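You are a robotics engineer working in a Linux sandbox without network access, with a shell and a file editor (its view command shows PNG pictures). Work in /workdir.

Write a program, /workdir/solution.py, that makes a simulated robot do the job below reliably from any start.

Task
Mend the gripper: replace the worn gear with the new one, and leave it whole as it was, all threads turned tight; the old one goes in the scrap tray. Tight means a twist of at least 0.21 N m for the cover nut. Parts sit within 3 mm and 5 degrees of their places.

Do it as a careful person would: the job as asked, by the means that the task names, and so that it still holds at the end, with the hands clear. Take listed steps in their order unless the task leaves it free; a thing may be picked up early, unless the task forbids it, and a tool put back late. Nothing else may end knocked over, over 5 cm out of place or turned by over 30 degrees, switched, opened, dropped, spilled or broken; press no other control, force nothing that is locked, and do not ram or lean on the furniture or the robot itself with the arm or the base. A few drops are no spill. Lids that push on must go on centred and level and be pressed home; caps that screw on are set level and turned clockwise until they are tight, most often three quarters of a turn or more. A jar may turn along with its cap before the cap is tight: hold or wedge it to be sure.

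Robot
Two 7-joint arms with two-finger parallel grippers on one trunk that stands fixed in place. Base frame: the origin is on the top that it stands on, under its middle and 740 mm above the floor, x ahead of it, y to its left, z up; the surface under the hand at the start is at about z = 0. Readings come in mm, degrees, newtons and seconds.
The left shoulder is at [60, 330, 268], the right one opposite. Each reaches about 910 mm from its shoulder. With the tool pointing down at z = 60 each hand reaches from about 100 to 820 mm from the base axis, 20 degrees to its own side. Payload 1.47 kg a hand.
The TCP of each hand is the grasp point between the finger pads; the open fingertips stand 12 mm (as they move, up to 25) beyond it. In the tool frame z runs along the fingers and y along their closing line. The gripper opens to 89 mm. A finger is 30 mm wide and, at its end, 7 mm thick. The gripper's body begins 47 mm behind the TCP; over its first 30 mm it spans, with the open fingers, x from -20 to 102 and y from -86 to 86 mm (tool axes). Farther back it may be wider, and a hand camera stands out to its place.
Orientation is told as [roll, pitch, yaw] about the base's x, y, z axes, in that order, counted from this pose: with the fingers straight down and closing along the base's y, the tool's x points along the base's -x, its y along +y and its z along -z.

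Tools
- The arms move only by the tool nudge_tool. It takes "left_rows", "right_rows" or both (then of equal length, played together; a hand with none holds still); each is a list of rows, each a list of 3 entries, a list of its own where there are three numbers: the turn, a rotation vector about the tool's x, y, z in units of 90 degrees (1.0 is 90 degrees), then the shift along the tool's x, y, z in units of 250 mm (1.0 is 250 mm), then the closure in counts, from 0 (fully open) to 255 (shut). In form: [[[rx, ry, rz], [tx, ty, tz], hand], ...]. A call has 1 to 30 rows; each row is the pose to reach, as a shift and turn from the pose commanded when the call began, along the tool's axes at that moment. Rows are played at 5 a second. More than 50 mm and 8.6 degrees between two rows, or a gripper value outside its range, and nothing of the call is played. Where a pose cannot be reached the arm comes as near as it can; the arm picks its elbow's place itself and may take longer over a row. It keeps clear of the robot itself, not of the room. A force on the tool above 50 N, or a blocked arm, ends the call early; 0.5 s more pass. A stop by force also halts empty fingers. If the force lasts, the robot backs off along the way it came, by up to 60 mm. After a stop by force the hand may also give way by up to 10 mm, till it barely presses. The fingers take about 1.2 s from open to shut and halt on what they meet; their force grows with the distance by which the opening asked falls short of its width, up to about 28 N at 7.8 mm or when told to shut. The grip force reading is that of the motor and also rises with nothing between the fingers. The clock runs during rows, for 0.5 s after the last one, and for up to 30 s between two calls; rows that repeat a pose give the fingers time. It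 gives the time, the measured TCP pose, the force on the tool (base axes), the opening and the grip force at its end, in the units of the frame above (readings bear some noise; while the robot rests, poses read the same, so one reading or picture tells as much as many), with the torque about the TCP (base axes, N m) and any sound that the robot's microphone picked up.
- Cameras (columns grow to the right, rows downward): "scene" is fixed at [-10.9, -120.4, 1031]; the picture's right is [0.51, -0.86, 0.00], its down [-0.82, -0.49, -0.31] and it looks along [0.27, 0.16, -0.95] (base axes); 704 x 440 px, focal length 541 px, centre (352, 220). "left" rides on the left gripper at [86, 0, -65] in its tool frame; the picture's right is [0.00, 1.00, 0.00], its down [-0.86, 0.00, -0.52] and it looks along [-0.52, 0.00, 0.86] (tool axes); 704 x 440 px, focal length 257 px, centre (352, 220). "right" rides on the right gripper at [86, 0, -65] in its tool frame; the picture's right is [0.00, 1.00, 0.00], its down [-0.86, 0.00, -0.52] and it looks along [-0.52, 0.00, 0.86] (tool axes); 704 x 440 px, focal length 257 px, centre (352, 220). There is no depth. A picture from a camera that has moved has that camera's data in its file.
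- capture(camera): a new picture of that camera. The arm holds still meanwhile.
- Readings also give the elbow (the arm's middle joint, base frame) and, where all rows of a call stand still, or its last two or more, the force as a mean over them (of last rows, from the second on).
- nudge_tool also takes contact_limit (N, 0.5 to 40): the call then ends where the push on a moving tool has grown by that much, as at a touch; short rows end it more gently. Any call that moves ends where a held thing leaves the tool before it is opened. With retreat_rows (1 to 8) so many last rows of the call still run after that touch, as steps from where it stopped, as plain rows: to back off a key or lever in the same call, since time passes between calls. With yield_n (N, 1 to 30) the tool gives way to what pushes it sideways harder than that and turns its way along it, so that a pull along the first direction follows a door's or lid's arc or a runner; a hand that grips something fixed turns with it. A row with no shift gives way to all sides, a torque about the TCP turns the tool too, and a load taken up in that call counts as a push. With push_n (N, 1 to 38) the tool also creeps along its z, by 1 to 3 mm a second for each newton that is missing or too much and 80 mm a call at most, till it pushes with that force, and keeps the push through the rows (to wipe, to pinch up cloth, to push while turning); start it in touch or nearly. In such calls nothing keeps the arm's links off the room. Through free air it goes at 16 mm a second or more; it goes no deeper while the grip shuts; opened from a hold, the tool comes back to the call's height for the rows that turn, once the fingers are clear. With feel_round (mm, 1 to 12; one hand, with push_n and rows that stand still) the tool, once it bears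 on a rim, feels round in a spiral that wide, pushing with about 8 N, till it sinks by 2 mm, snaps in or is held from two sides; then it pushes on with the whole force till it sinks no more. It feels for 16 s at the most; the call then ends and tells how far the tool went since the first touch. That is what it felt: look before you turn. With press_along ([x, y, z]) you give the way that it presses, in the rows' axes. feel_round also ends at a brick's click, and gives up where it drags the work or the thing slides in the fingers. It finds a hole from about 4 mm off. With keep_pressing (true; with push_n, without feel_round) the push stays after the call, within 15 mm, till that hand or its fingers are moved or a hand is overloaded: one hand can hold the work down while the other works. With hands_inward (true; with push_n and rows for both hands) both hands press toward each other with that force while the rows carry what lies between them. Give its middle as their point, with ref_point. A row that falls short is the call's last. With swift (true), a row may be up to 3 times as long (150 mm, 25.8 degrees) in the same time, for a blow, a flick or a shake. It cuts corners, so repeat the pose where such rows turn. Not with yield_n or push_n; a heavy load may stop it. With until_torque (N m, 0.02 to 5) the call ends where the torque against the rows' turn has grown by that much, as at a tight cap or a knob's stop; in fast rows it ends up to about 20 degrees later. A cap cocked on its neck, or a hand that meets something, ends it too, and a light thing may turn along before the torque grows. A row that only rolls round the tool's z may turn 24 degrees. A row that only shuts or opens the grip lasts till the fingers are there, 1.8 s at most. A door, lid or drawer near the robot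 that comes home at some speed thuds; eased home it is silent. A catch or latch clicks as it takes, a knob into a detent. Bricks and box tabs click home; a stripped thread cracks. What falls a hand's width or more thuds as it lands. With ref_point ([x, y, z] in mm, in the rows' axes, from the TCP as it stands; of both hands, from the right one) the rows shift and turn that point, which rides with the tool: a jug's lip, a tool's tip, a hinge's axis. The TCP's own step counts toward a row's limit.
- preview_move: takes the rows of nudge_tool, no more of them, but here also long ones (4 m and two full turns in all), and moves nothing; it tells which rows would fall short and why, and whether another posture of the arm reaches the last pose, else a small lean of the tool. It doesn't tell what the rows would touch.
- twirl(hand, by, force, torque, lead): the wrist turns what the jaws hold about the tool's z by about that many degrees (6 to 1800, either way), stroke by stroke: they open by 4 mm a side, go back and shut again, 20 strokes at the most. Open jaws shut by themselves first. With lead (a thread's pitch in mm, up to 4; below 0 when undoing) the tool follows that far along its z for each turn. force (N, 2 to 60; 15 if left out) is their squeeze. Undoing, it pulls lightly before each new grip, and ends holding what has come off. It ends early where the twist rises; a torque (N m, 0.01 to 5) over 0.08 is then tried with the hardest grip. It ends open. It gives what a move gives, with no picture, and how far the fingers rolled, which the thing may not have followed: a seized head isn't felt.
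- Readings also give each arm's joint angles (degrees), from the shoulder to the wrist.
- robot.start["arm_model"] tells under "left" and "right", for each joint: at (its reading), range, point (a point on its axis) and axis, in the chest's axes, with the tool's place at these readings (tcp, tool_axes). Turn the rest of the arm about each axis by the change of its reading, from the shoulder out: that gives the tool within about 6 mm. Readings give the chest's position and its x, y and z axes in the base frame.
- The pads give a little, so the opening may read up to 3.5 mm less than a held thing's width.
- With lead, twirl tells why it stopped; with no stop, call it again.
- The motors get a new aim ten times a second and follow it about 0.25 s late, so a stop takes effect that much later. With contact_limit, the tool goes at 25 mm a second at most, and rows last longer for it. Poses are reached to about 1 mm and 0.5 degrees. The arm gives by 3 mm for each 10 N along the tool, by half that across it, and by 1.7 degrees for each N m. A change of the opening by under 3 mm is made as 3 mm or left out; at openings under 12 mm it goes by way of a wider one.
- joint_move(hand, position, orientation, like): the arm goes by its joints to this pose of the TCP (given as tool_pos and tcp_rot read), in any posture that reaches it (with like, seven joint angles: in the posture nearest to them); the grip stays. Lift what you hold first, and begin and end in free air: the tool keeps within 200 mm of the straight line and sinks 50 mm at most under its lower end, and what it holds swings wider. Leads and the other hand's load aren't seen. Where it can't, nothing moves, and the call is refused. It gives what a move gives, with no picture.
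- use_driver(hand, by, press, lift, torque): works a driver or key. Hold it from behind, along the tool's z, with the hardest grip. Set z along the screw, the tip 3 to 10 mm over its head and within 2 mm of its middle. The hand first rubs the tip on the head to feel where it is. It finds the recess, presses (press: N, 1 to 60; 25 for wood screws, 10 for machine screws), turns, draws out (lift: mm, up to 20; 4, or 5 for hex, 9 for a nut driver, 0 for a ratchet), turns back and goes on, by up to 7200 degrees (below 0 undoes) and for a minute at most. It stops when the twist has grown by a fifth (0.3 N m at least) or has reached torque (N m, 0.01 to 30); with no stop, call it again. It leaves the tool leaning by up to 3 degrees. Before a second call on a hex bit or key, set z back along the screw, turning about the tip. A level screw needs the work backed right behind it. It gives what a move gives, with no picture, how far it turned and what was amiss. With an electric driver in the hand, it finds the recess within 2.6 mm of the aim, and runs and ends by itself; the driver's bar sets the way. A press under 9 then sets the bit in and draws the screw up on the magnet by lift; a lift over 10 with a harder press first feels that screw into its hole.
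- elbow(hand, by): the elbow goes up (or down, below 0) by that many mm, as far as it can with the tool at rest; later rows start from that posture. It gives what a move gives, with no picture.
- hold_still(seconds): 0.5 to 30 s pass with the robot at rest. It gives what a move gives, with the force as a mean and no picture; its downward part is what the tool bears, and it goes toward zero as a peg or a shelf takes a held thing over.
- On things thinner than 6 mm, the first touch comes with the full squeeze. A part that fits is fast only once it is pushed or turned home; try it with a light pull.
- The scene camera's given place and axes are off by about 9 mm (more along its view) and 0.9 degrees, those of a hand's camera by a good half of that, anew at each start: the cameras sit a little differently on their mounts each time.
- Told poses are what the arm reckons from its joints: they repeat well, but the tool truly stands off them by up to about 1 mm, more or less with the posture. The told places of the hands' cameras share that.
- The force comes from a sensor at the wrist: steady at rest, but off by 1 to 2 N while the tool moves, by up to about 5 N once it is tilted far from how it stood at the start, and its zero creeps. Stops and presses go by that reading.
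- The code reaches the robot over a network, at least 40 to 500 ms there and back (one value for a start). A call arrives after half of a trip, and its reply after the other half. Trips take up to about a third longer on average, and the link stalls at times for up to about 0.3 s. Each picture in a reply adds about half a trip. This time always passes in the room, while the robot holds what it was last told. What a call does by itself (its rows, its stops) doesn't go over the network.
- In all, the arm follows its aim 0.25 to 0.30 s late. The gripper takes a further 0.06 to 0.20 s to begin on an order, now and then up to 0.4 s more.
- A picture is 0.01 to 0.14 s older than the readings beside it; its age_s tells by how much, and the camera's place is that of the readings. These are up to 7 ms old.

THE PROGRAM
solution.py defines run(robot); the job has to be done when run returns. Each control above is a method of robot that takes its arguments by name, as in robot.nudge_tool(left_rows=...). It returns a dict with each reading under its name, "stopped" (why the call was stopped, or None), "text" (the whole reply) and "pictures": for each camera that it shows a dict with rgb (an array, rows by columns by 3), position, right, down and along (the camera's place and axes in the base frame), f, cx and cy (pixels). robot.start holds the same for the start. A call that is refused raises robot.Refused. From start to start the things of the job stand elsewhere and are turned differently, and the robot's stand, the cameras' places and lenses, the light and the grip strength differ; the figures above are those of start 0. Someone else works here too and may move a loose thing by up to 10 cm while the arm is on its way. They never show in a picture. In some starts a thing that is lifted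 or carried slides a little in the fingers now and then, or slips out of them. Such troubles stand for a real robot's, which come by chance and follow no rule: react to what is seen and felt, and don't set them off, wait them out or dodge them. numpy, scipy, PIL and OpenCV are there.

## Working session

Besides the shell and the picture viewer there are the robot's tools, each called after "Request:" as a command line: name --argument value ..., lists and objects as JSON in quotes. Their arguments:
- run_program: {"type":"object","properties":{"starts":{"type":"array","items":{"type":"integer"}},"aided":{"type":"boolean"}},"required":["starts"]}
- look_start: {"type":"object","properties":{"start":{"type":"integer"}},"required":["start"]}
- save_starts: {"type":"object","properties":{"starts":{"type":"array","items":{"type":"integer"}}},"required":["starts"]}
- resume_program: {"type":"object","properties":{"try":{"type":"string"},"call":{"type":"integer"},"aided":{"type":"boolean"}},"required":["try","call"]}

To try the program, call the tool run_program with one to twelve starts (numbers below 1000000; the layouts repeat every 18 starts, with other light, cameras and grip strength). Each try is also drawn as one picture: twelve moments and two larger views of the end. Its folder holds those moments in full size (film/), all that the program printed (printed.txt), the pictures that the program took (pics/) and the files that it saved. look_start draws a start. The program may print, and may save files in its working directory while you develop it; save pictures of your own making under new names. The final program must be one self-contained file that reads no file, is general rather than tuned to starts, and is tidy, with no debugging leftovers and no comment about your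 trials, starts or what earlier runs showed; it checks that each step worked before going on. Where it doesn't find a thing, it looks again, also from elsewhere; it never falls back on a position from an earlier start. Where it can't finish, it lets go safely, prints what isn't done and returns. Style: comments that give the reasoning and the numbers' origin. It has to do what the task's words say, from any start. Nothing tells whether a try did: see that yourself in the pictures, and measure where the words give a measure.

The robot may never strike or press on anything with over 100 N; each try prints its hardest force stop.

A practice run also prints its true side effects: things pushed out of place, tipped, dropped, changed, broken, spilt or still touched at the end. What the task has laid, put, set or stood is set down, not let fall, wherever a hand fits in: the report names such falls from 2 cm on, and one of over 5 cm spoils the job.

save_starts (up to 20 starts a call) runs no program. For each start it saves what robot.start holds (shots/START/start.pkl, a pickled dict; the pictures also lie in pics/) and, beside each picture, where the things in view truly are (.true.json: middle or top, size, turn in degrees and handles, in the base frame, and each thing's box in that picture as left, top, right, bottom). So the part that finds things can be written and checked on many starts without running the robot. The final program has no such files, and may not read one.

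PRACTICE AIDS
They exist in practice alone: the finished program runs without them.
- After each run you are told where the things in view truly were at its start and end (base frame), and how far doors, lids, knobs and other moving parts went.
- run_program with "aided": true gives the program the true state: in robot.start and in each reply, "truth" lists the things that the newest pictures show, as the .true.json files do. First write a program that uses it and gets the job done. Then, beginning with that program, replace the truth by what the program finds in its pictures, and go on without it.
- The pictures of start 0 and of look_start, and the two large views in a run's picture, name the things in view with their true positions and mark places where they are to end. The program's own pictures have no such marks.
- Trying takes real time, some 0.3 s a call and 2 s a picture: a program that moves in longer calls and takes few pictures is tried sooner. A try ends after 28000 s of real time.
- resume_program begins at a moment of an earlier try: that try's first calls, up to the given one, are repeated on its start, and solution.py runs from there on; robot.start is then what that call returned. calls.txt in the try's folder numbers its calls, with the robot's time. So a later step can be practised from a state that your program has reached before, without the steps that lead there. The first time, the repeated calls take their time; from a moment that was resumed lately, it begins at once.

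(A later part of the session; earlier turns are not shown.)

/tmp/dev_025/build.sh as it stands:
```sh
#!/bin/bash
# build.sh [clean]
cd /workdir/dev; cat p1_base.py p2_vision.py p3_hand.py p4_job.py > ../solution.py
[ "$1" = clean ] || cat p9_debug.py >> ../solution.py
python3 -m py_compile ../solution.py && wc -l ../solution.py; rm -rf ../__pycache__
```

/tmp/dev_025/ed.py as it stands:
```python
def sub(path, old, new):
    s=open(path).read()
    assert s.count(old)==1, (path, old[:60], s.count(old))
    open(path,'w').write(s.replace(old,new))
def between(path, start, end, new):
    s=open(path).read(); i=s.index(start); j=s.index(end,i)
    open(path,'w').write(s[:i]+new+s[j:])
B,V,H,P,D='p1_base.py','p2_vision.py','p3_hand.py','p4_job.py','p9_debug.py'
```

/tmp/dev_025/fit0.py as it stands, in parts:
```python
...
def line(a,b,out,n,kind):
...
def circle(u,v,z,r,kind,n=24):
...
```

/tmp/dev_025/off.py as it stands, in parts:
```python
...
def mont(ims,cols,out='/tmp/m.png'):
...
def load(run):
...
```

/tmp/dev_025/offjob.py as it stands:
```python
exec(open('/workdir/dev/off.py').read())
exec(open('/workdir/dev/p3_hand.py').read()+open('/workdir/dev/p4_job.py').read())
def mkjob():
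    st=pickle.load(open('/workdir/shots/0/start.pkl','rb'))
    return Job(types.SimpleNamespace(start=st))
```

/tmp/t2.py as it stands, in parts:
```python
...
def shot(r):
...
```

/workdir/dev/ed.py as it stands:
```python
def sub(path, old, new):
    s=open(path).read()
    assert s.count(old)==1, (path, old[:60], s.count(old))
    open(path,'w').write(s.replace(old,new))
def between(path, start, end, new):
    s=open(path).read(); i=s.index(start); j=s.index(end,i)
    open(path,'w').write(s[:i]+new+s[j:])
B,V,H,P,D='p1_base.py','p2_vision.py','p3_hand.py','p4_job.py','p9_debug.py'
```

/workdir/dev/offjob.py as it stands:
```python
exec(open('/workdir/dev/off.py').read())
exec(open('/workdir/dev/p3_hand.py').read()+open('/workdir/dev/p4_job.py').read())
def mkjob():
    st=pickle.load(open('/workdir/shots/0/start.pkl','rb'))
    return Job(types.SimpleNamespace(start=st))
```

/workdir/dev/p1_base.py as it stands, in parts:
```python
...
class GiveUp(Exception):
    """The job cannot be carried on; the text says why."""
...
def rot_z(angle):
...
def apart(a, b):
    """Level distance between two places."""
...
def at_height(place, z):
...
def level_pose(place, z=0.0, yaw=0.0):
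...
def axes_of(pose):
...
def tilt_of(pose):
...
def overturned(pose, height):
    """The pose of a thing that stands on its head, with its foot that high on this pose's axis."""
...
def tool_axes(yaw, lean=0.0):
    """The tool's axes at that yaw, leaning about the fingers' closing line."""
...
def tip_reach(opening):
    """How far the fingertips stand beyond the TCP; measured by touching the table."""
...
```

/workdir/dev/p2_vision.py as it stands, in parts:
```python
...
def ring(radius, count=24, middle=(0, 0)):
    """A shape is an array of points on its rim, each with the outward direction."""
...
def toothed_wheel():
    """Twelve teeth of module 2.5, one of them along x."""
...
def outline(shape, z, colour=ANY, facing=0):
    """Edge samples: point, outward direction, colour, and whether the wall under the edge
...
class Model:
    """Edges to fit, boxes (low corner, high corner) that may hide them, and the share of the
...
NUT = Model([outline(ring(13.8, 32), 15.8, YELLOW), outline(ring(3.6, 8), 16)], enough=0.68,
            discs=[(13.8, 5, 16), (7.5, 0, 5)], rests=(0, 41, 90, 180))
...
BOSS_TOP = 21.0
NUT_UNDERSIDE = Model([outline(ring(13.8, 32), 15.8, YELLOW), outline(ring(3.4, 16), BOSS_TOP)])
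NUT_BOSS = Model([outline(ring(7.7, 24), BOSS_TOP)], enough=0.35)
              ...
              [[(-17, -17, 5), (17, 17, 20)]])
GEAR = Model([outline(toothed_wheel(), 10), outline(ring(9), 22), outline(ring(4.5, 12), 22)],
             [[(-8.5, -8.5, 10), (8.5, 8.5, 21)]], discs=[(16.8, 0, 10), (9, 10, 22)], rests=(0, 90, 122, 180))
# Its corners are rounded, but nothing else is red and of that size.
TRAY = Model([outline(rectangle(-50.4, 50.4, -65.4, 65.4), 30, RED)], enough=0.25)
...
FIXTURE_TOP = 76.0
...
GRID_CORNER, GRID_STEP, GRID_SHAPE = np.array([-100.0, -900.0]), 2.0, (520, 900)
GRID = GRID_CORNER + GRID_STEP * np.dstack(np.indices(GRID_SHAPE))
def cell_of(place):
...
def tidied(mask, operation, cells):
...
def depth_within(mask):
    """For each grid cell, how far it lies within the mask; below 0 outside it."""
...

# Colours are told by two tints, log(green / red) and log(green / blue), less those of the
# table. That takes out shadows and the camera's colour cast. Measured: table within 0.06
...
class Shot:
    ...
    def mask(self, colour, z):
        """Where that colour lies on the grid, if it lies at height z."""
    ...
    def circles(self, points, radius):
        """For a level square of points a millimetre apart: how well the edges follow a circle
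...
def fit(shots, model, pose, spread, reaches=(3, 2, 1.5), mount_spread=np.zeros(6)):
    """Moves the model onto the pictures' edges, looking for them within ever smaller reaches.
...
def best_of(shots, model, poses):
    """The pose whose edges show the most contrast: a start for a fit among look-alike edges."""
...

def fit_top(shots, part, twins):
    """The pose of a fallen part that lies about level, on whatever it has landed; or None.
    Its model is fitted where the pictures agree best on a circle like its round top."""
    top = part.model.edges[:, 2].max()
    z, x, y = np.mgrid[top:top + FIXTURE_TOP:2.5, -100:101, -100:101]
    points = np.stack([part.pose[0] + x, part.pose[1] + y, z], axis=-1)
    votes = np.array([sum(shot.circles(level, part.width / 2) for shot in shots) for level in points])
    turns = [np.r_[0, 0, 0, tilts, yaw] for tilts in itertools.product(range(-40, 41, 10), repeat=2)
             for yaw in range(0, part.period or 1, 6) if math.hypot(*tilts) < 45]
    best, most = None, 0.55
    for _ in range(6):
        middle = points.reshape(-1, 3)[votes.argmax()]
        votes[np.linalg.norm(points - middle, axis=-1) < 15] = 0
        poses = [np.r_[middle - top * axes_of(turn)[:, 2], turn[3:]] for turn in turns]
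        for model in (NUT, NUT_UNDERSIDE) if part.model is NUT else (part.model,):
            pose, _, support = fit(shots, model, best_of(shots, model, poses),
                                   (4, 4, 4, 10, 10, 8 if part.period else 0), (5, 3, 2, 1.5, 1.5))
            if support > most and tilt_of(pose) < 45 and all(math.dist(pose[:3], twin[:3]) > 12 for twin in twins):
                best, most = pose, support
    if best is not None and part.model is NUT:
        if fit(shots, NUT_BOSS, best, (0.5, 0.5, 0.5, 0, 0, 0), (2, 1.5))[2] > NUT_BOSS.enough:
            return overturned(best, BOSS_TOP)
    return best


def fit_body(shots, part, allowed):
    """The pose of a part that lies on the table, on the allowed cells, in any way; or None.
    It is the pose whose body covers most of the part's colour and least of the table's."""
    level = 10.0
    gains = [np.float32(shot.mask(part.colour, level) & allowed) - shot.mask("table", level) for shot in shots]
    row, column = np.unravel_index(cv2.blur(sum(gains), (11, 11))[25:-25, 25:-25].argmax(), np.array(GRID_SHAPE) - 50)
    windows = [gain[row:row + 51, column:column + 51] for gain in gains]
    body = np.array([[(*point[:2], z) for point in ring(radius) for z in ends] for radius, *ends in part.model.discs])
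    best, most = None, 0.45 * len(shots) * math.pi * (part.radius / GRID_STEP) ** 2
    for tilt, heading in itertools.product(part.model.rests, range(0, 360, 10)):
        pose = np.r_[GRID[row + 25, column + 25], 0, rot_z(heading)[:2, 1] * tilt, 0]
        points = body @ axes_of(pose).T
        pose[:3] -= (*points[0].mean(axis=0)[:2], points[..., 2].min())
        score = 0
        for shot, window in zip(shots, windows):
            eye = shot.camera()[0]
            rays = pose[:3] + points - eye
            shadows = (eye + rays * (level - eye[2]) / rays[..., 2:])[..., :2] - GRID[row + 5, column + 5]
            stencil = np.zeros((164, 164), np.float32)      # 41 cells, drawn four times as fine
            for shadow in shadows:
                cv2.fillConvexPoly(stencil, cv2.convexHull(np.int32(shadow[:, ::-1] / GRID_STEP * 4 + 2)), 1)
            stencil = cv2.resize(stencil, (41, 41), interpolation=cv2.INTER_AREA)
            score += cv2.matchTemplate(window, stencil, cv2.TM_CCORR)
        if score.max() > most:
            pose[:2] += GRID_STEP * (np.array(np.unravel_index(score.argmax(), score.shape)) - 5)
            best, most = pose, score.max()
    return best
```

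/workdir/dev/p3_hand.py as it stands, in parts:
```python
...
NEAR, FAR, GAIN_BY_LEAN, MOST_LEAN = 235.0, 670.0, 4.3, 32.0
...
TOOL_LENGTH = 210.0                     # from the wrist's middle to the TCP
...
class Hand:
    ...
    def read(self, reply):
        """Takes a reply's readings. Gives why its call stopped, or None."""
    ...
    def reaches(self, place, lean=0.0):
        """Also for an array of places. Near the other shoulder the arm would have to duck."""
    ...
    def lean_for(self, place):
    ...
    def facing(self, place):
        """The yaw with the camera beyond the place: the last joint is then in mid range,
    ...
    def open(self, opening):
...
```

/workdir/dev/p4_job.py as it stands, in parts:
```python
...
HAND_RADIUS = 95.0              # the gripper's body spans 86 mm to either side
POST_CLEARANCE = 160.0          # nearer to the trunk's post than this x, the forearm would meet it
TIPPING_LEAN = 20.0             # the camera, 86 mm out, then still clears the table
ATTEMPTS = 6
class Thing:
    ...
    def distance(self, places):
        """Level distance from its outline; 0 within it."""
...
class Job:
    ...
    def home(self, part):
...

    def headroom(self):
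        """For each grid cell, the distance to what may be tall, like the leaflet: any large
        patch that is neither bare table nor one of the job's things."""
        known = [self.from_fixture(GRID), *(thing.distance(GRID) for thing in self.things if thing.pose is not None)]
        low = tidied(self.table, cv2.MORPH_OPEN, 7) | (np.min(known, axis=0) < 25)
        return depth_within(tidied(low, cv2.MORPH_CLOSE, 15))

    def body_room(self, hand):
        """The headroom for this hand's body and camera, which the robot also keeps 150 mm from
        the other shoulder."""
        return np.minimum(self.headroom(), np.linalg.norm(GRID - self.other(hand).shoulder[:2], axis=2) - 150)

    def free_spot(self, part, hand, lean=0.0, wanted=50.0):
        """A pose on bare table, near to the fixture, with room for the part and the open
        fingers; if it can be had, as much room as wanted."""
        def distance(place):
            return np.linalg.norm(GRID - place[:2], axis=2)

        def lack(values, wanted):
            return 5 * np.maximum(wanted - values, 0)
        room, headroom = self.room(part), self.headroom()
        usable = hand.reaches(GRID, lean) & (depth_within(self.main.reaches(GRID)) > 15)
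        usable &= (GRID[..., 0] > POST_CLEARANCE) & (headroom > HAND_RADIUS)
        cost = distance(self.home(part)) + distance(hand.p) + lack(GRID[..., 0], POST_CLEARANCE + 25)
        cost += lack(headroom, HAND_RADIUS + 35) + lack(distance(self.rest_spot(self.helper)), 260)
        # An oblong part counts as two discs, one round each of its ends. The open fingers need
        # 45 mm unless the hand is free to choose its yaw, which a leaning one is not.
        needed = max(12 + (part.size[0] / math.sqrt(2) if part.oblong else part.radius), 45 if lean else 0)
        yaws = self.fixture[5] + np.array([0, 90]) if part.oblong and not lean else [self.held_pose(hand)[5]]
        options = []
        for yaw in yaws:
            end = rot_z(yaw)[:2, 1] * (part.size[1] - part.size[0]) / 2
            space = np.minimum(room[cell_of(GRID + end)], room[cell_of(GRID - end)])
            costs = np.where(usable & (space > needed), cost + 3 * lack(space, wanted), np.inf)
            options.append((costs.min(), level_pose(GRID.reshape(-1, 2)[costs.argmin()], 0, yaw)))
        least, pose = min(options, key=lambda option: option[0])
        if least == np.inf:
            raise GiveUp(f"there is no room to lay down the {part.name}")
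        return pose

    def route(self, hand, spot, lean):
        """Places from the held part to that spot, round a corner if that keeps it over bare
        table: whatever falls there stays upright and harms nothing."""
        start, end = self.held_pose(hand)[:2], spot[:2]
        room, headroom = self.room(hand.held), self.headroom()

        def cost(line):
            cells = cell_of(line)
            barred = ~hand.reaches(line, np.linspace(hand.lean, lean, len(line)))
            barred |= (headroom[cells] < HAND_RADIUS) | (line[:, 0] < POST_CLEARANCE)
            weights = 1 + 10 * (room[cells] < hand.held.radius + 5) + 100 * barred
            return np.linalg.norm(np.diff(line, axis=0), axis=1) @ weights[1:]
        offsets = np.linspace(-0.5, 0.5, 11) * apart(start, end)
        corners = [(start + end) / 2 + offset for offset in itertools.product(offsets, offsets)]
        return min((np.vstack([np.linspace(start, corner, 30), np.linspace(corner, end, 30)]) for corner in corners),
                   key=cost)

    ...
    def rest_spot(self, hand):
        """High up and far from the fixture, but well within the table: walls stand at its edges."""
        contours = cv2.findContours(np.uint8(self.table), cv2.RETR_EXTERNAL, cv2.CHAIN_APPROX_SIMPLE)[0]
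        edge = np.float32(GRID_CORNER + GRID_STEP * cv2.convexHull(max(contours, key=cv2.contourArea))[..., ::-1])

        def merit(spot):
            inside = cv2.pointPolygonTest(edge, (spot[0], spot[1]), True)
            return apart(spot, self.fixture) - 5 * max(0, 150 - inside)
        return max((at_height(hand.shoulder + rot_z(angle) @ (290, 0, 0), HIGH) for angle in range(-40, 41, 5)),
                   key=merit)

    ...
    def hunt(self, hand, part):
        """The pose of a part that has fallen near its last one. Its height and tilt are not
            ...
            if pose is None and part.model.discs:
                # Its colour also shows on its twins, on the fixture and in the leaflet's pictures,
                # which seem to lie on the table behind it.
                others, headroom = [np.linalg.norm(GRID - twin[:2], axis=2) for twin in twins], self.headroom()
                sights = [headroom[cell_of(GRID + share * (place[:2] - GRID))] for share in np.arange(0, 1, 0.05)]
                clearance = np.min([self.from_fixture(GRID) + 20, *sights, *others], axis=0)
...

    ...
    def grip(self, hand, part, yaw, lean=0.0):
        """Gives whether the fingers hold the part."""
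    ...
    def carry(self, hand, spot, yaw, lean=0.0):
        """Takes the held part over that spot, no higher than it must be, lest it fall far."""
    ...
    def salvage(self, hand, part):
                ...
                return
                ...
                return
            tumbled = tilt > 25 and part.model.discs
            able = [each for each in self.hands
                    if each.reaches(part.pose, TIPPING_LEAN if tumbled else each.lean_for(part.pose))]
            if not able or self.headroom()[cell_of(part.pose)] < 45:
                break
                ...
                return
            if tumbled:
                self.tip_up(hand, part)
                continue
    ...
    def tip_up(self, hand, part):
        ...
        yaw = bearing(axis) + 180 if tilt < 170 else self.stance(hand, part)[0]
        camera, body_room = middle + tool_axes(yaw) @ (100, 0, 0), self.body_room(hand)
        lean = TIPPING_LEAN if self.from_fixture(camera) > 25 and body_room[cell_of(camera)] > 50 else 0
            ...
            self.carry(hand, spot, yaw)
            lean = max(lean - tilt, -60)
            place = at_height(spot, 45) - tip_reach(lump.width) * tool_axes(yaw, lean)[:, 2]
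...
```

View /tmp/m.png

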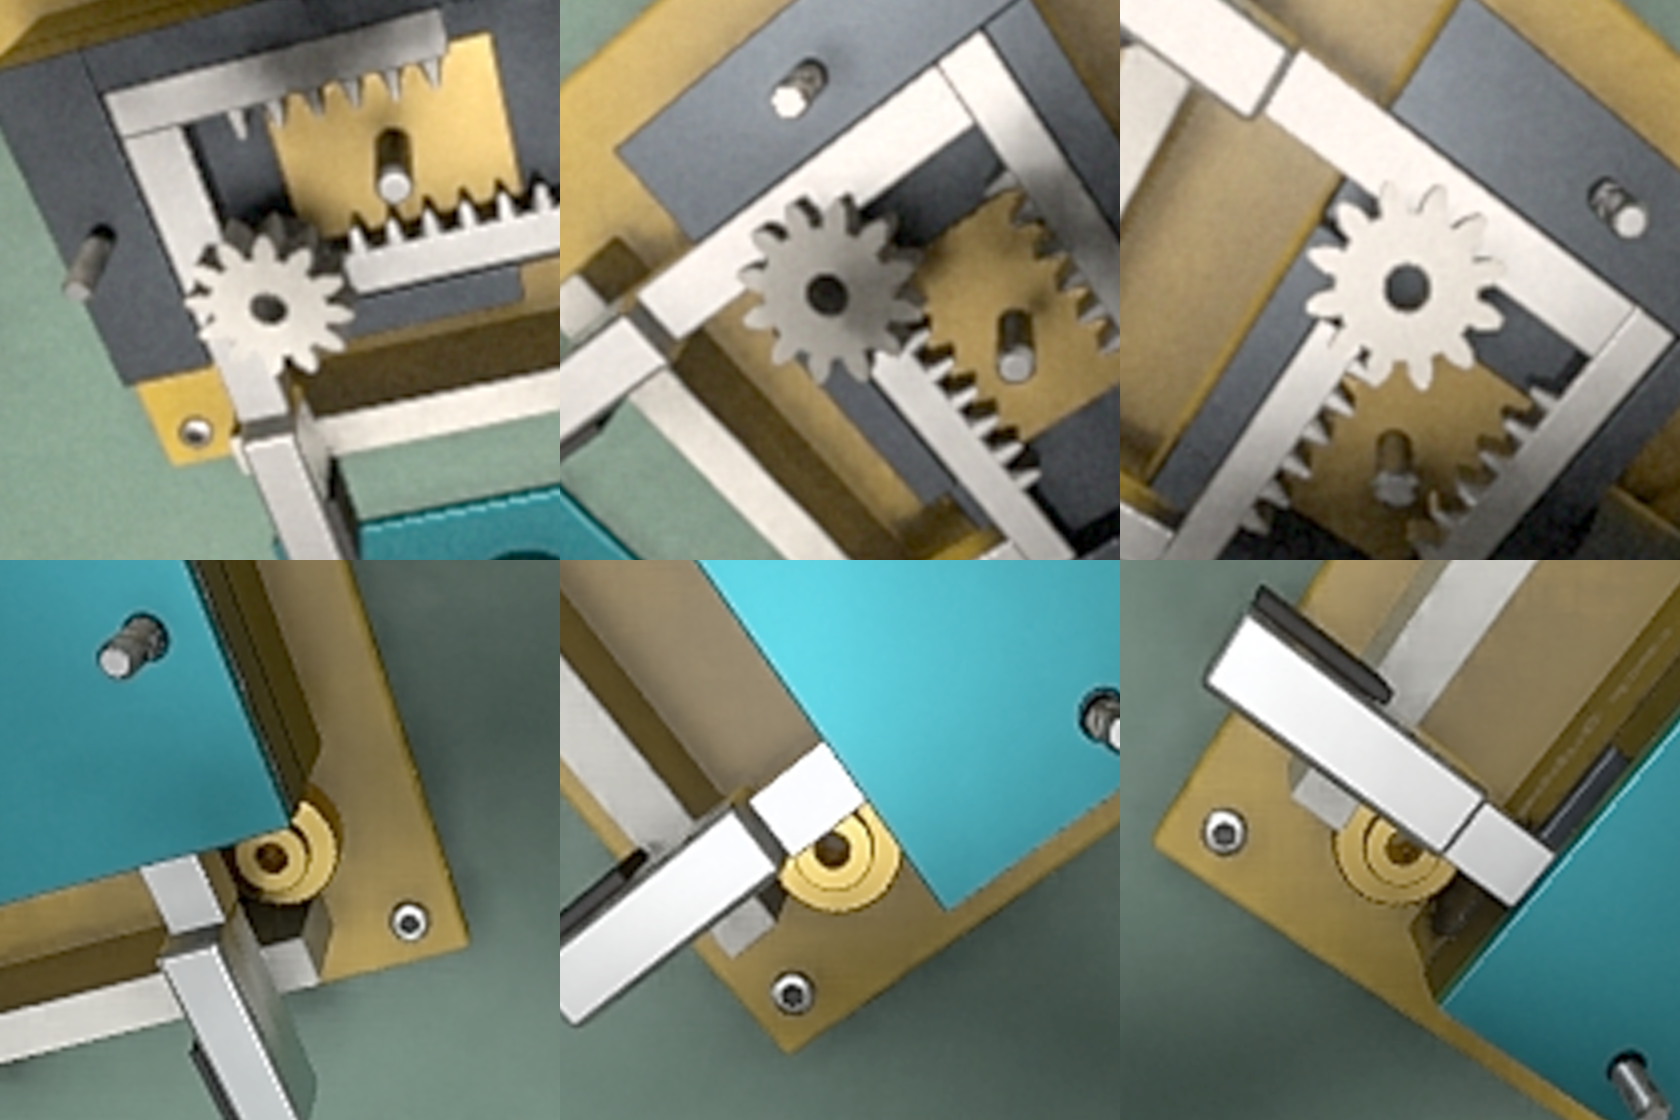

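```bash
cd /workdir/dev; cp p4_job.py /tmp/p4_before.py; cp p2_vision.py /tmp/p2_before.py; cat > /tmp/e3.py <<'E'
exec(open('ed.py').read())
# --- vision
sub(V,"""GEAR = Model([outline(toothed_wheel(), 10), outline(ring(9), 22), outline(ring(4.5, 12), 22)],
             [[(-8.5, -8.5, 10), (8.5, 8.5, 21)]], discs=[(16.8, 0, 10), (9, 10, 22)], rests=(0, 90, 122, 180))
""","""BORE, HUB_TOP = 4.5, 22.0
GEAR = Model([outline(toothed_wheel(), 10), outline(ring(9), HUB_TOP), outline(ring(BORE, 12), HUB_TOP)],
             [[(-8.5, -8.5, 10), (8.5, 8.5, 21)]], discs=[(16.8, 0, 10), (9, 10, HUB_TOP)], rests=(0, 90, 122, 180))
GEAR_UNDERSIDE = Model([outline(toothed_wheel(), HUB_TOP), outline(ring(BORE, 12), HUB_TOP)])
""")
sub(V,"""# Colours are told by two tints""","""def hull_of(mask):
    \"\"\"The convex hull of the mask's largest patch.\"\"\"
    contours = cv2.findContours(np.uint8(mask), cv2.RETR_EXTERNAL, cv2.CHAIN_APPROX_SIMPLE)[0]
    corners = cv2.convexHull(max(contours, key=cv2.contourArea))
    return cv2.fillConvexPoly(np.zeros(GRID_SHAPE, np.uint8), corners, 1) > 0


# Colours are told by two tints""")
between(V,"def fit_top(shots, part, twins):","def fit_body(",'''def fit_face(shots, part, twins, models, radius):
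    """The best pose of these models, about level and near the part's last one; or None.
    They are fitted where the pictures agree best on a circle of that radius at their top."""
    top = part.model.edges[:, 2].max()
    z, x, y = np.mgrid[top:top + FIXTURE_TOP:2.5, -100:101, -100:101]
    points = np.stack([part.pose[0] + x, part.pose[1] + y, z], axis=-1)
    votes = np.array([sum(shot.circles(level, radius) for shot in shots) for level in points])
    turns = [np.r_[0, 0, 0, tilts, yaw] for tilts in itertools.product(range(-40, 41, 10), repeat=2)
             for yaw in range(0, part.period or 1, 6) if math.hypot(*tilts) < 45]
    best, most = None, 0.55
    for _ in range(6):
        middle = points.reshape(-1, 3)[votes.argmax()]
        votes[np.linalg.norm(points - middle, axis=-1) < 15] = 0
        poses = [np.r_[middle - top * axes_of(turn)[:, 2], turn[3:]] for turn in turns]
        for model in models:
            pose, _, support = fit(shots, model, best_of(shots, model, poses),
                                   (4, 4, 4, 10, 10, 8 if part.period else 0), (5, 3, 2, 1.5, 1.5))
            possible = pose[2] > -5 and all(math.dist(pose[:3], twin[:3]) > 12 for twin in twins)
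            if support > most and tilt_of(pose) < 45 and possible:
                best, most = pose, support
    return best


def fit_top(shots, part, twins):
    """The pose of a fallen part that lies about level, either way up, on whatever it has landed; or None."""
    pose = fit_face(shots, part, twins, (NUT, NUT_UNDERSIDE) if part.model is NUT else (part.model,), part.width / 2)
    if pose is not None and part.model is NUT:
        if fit(shots, NUT_BOSS, pose, (0.5, 0.5, 0.5, 0, 0, 0), (2, 1.5))[2] > NUT_BOSS.enough:
            return overturned(pose, BOSS_TOP)
    if pose is None and part.model is GEAR:
        pose = fit_face(shots, part, twins, (GEAR_UNDERSIDE,), BORE)
        if pose is not None:
            return overturned(pose, HUB_TOP)
    return pose


''')
# --- job
sub(P,"""TIPPING_LEAN = 20.0 ""","""LEDGE = 50.0                    # the wall behind the table has a ledge that juts out by about 40 mm
TIPPING_LEAN = 20.0 """)
between(P,"    def headroom(self):","    def body_room(",'''    def headroom(self):
        """For each grid cell, the distance to what may be tall: the walls at the table's edges and,
        like the leaflet, any large patch that is neither bare table nor one of the job's things."""
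        known = [self.from_fixture(GRID), *(thing.distance(GRID) for thing in self.things if thing.pose is not None)]
        low = tidied(tidied(self.table, cv2.MORPH_OPEN, 7) | (np.min(known, axis=0) < 25), cv2.MORPH_CLOSE, 15)
        return np.minimum(depth_within(low), depth_within(hull_of(low)) - LEDGE)

''')
sub(P,"""    def free_spot(self, part, hand, lean=0.0, wanted=50.0):
        \"\"\"A pose on bare table, near to the fixture, with room for the part and the open
        fingers; if it can be had, as much room as wanted.\"\"\"
""","""    def free_spot(self, part, hand, lean):
        \"\"\"A pose on bare table, near to the fixture, with room for the part and the open fingers.\"\"\"
""")
sub(P,"lack(space, wanted), np.inf)","lack(space, 50), np.inf)")
sub(P,"""    def route(self, hand, spot, lean):
""","""    def swing_spot(self, hand):
        \"\"\"A pose on bare table and a yaw at which the hand can swing over by 60 degrees, across the
        arm's direction: that keeps the wrist in mid range. The gripper's body is then 70 mm
        to the side and clears loose parts; the wrist, 75 mm thick to any side, is 180 mm off.\"\"\"
        room, body_room, from_fixture = self.room(hand.held), self.body_room(hand), self.from_fixture(GRID)
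        reach = depth_within(hand.reaches(GRID) & (GRID[..., 0] > POST_CLEARANCE))
        outward = GRID - hand.shoulder[:2]
        outward /= np.linalg.norm(outward, axis=2, keepdims=True) + 1e-9
        options = []
        for turn in (-90, 90):
            fingers, body, wrist = (cell_of(GRID + outward @ rot_z(turn)[:2, :2].T * side) for side in (35, 70, 180))
            spare = np.min([reach, reach[wrist], room - 40, room[fingers] - 35, from_fixture[body] - 90,
                            from_fixture[wrist] - 75, body_room - 110, body_room[body] - HAND_RADIUS,
                            body_room[wrist] - 75], axis=0)
            merits = 30 * np.minimum(spare, 20) - np.linalg.norm(GRID - hand.p[:2], axis=2)
            spot = level_pose(GRID.reshape(-1, 2)[merits.argmax()])
            options.append((merits.max(), spare[cell_of(spot)], spot, hand.facing(spot) + turn))
        _, spare, spot, yaw = max(options, key=lambda option: option[0])
        if spare < -10:
            raise GiveUp(f"there is no room to turn the {hand.held.name} over")
        return spot, yaw

    def route(self, hand, spot, lean):
""")
between(P,"        contours = cv2.findContours(np.uint8(self.table)","        return max((at_height(hand.shoulder + rot_z(angle)",'''        inside = depth_within(hull_of(self.table))

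        def merit(spot):
            return apart(spot, self.fixture) - 5 * max(0, 150 - inside[cell_of(spot)])
''')
sub(P,"""                # Its colour also shows on its twins, on the fixture and in the leaflet's pictures,
                # which seem to lie on the table behind it.
                others, headroom = [np.linalg.norm(GRID - twin[:2], axis=2) for twin in twins], self.headroom()
""","""                # Its colour also shows on its twins, on the fixture, on the arms' feet and in the
                # leaflet's pictures, which seem to lie on the table behind it.
                others, headroom = [np.linalg.norm(GRID - twin[:2], axis=2) for twin in twins], self.headroom()
                others += [np.linalg.norm(GRID - each.shoulder[:2], axis=2) - 90 for each in self.hands]
""")
sub(P,"""            tumbled = tilt > 25 and part.model.discs
            able = [each for each in self.hands
                    if each.reaches(part.pose, TIPPING_LEAN if tumbled else each.lean_for(part.pose))]
""","""            able = [each for each in self.hands if each.reaches(part.pose, each.lean_for(part.pose))]
""")
sub(P,"""            if tumbled:
""","""            if tilt > 25 and part.model.discs:
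""")
between(P,"        camera, body_room = middle + tool_axes(yaw)","            lean = max(lean - tilt, -60)",'''        camera, wrist = (middle + tool_axes(yaw)[:, 0] * side for side in (100, GAIN_BY_LEAN * TIPPING_LEAN))
        spare = self.body_room(hand)[cell_of(camera)]
        lean = TIPPING_LEAN if spare > 50 and self.from_fixture(camera) > 25 and hand.reaches(wrist) else 0
        if spare < 10:                  # from the other side it can at least be taken to a freer place
            yaw, tilt = yaw + 180, 0
        # For gripping and carrying it counts as an upright lump as wide as that rim. Up on the
        # fixture, what bears it may be level with the rim's lower edge.
        lowest = min(z * axis[2] - r * math.hypot(*axis[:2]) for r, *ends in part.model.discs for z in ends)
        lump = copy(part)
        lump.pose, lump.width = level_pose(middle, max(part.pose[2] + lowest, 0)), 2 * radius
        depth = 11 if lump.pose[2] < 15 else 3
        lump.grip_height = max(middle[2] - depth - lump.pose[2], 2) + tip_reach(lump.width)
        part.pose = None
        if not self.grip(hand, lump, yaw, lean):
            part.pose = lump.pose
            return
        with suppress(Dropped):
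            spot, yaw = self.swing_spot(hand)
            self.carry(hand, spot, yaw)
''')
E
python3 /tmp/e3.py; grep -n "free_spot(" p4_job.py; cd ..; dev/build.sh clean
cat > /tmp/v.py <<'E'
exec(open('/workdir/dev/offjob.py').read())
import os
# direction of the wrist for yaw = facing + turn
h=mkjob().hands[1]; spot=np.array([400,-330,0.])
for turn in (-90,90):
    yaw=h.facing(spot)+turn
    print(turn,-TOOL_LENGTH*tool_axes(yaw,-60)[:,2], np.array([1,0.])@rot_z(turn)[:2,:2].T*180, 'cam side',tool_axes(yaw)[:,0], 'wrist at +20',-TOOL_LENGTH*tool_axes(yaw,20)[:,2])
E
python3 /tmp/v.py
```

```text
106:    def free_spot(self, part, hand, lean):
518:            spot = self.free_spot(part, hand, lean)
1490 ../solution.py
-90 [  0.04 181.87 105.  ] [   0. -180.] cam side [-0. -1.  0.] wrist at +20 [ -0.02 -71.82 197.34]
90 [  -0.04 -181.87  105.  ] [  0. 180.] cam side [0. 1. 0.] wrist at +20 [  0.02  71.82 197.34]
```

```bash
cd /workdir/dev; python3 - <<'E'
exec(open('ed.py').read())
sub(P,"cell_of(GRID + outward @ rot_z(turn)[:2, :2].T * side)","cell_of(GRID + outward @ rot_z(turn)[:2, :2] * side)")
E
cat > /tmp/v.py <<'E'
exec(open('/workdir/dev/offjob.py').read())
from multiprocessing import Pool
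old=dict(globals()); exec(open('/tmp/p4_before.py').read(),old)
runs=['059_start%d'%i for i in range(47,60) if i!=48]+['058_start%d'%i for i in (42,43,44,45,46,48)]
def one(run):
    S=load(run); job=mkjob(); job.helper,job.main=job.hands
    if [s for s in S if 'scrap_worn_gear' in s.r['ctx']][0].r['side']=='left': job.main,job.helper=job.hands
    for s in S:
        if 'scrap_worn_gear' in s.r['ctx']: break
        if not {'hunt','mesh_phase','sits_home','sits_in_hand','lies_in_tray'}&set(s.r['ctx']): job.table|=s.mask('table',0)
    r=s.r; job.fixture=r['fixture']
    for t in job.things: t.pose=r['poses'][t.name]
    h=job.headroom()
    im=np.zeros((*GRID_SHAPE,3),np.uint8); im[job.table]=(60,120,60); im[h>95]=(90,200,90)
    im[job.from_fixture(GRID)==0]=(255,255,255)
    for t in job.things:
        if t.pose is not None: im[t.distance(GRID)==0]=(255,0,0)
    out=[run]
    for hand,col in ((job.main,(0,0,255)),(job.helper,(255,160,0))):
        hand.held=copy(job.nuts[0]); hand.held.pose=None; hand.p=job.home(job.nuts[0])[:3]
        try:
            spot,yaw=job.swing_spot(hand)
            w=spot[:3]-TOOL_LENGTH*tool_axes(yaw,-60)[:,2]
            a,b=[tuple(int(v) for v in cell_of(q)[::-1]) for q in (spot,w)]
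            cv2.circle(im,a,6,col,-1); cv2.line(im,a,b,col,2); cv2.circle(im,b,37,col,1)
            out.append(spot[:2])
        except GiveUp as e: out.append('none')
        a=job.rest_spot(hand); b=old['Job'].rest_spot(job,hand); out.append(round(apart(a,b)))
    return out,np.ascontiguousarray(im[::-1,::-1][40:,:760])
with Pool(6) as p: R=p.map(one,runs)
for o,_ in R: print(*o)
mont([cv2.resize(i,None,fx=0.6,fy=0.6,interpolation=cv2.INTER_AREA) for _,i in R],4)
E
python3 /tmp/v.py
```

```text
059_start47 [216. -46.] 0 [412. 292.] 0
059_start49 [238. -78.] 0 [476. -64.] 0
059_start50 [290. -38.] 0 [404. -84.] 0
059_start51 [306. -38.] 0 [374. -34.] 0
059_start52 [312. -64.] 0 [424. 270.] 0
059_start53 [ 348. -290.] 0 [314. 330.] 0
059_start54 [290. -36.] 25 [428. -74.] 0
059_start55 [ 412. -346.] 0 [234. 134.] 0
059_start56 [ 346. -246.] 0 [350. 404.] 0
059_start57 [ 340. -194.] 25 [314. 336.] 0
059_start58 [ 348. -290.] 0 [314. 338.] 0
059_start59 [ 348. -272.] 0 [392. 306.] 0
058_start42 [ 364. -314.] 0 [312. 348.] 0
058_start43 [ 320. -336.] 0 [360. 274.] 0
058_start44 [348. -36.] 0 [362. -36.] 0
058_start45 [450. -32.] 0 [458. -34.] 0
058_start46 [ 346. -316.] 0 [314. 338.] 0
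058_start48 [184. -52.] 0 [422. 270.] 0
```

View /tmp/m.png

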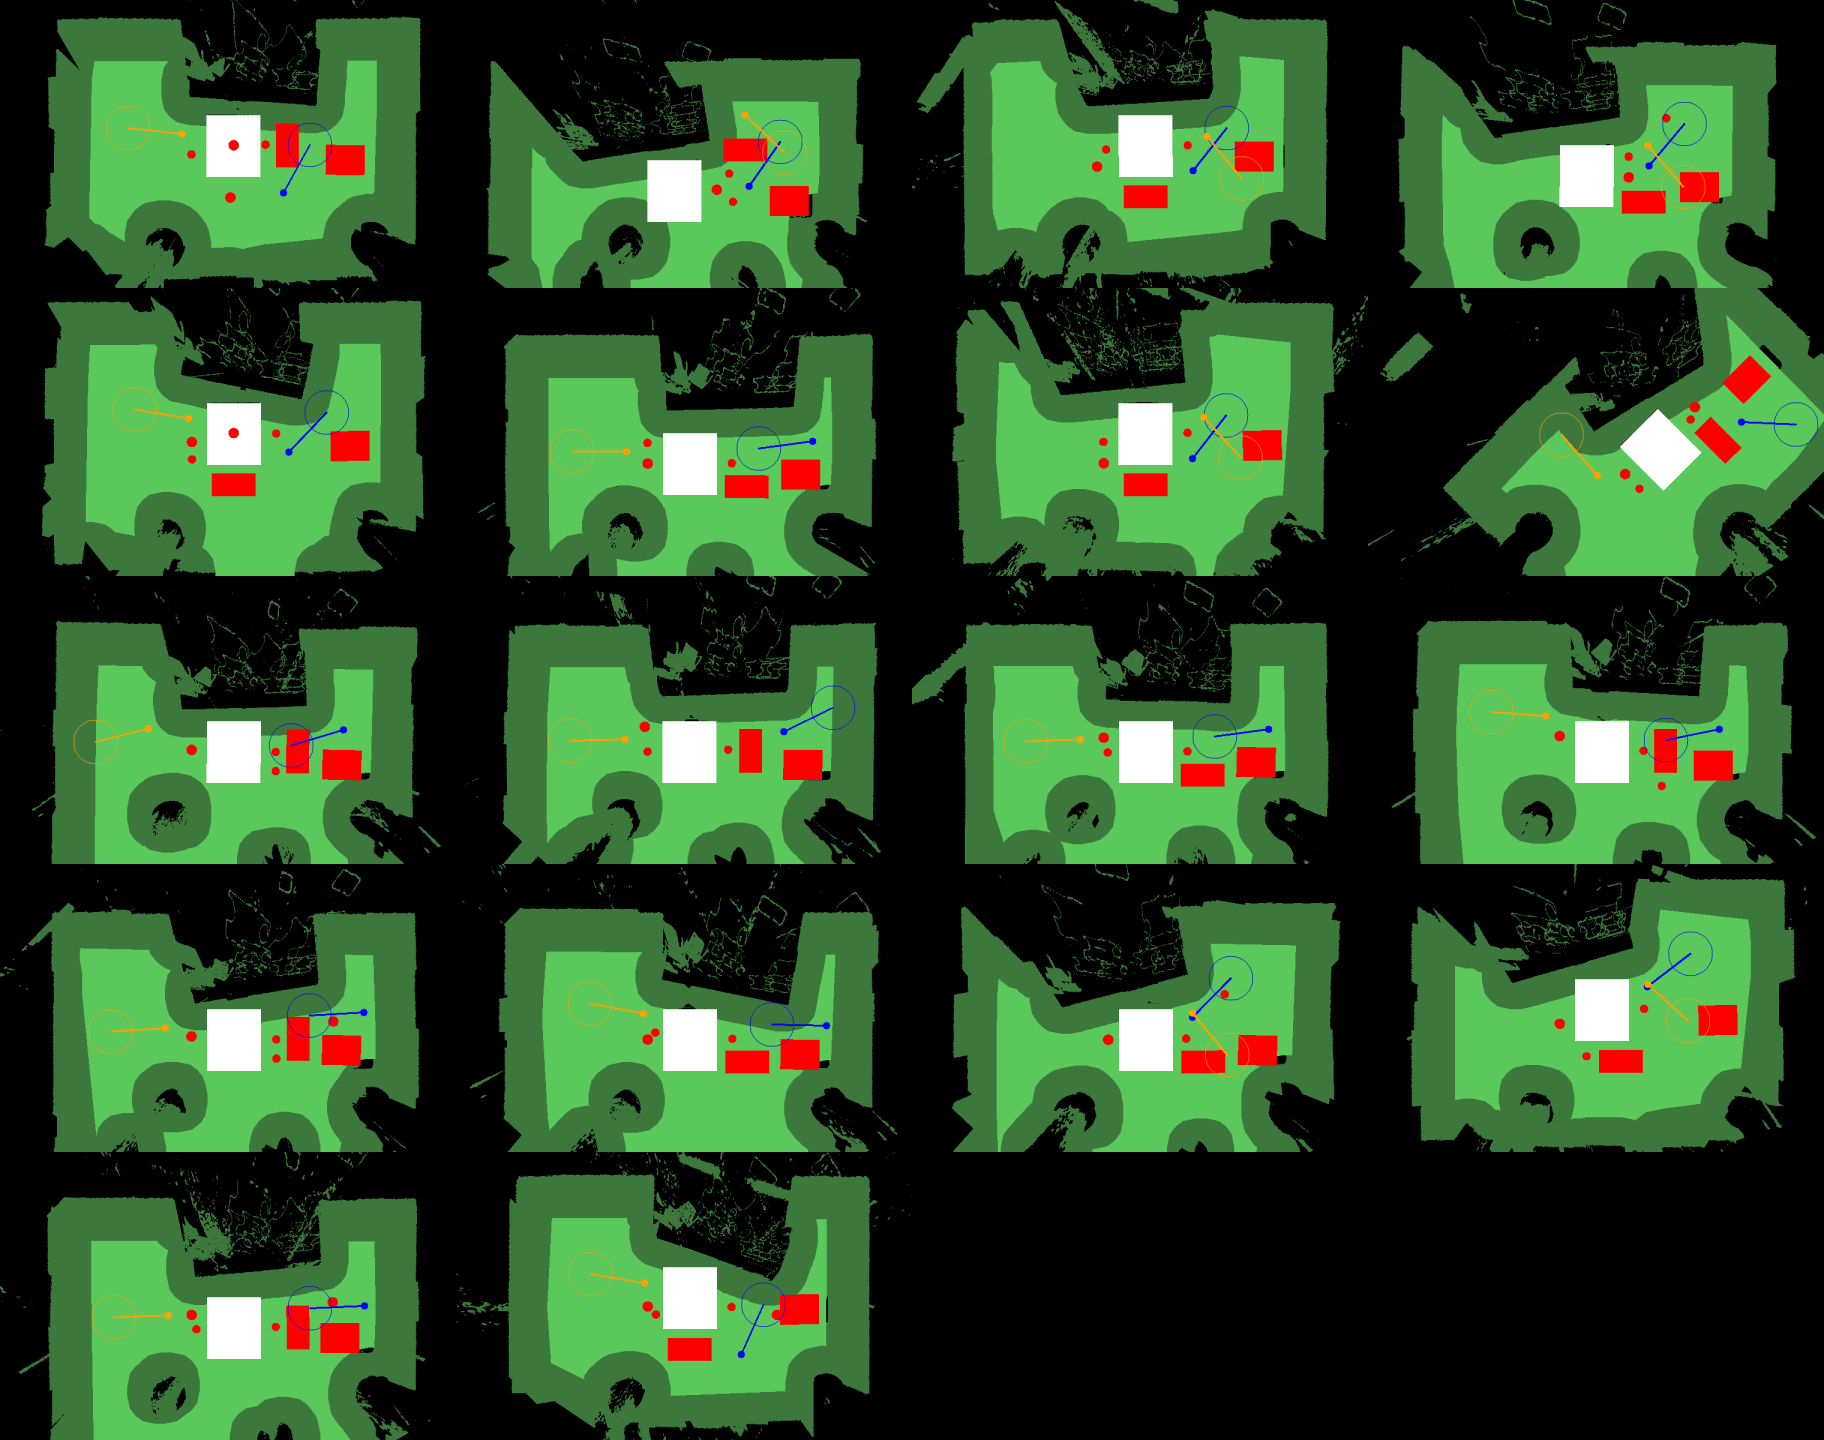

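```bash
cd /workdir; ls dev; wc -l dev/p*.py; cat dev/build.sh
```

```text
audit.py
build.sh
drops.py
ed.py
exp_120.py
exp_85.py
exp_drop.py
exp_edge.py
exp_res.py
exp_tumble.py
exp_unw.py
fit0.py
kin.py
last.sh
lg.sh
lib0.py
mkstate.py
mont.py
off.py
offclean.py
offjob.py
old.py
p1_base.py
p2_vision.py
p3_hand.py
p4_job.py
p8_inject.py
p9_debug.py
state126.pkl
state132.pkl
state85.pkl
sum.py
   98 dev/p1_base.py
  366 dev/p2_vision.py
  172 dev/p3_hand.py
  854 dev/p4_job.py
   21 dev/p8_inject.py
   77 dev/p9_debug.py
 1588 total
#!/bin/bash
# build.sh [clean]
cd /workdir/dev; cat p1_base.py p2_vision.py p3_hand.py p4_job.py > ../solution.py
[ "$1" = clean ] || cat p9_debug.py >> ../solution.py
python3 -m py_compile ../solution.py && wc -l ../solution.py; rm -rf ../__pycache__
```

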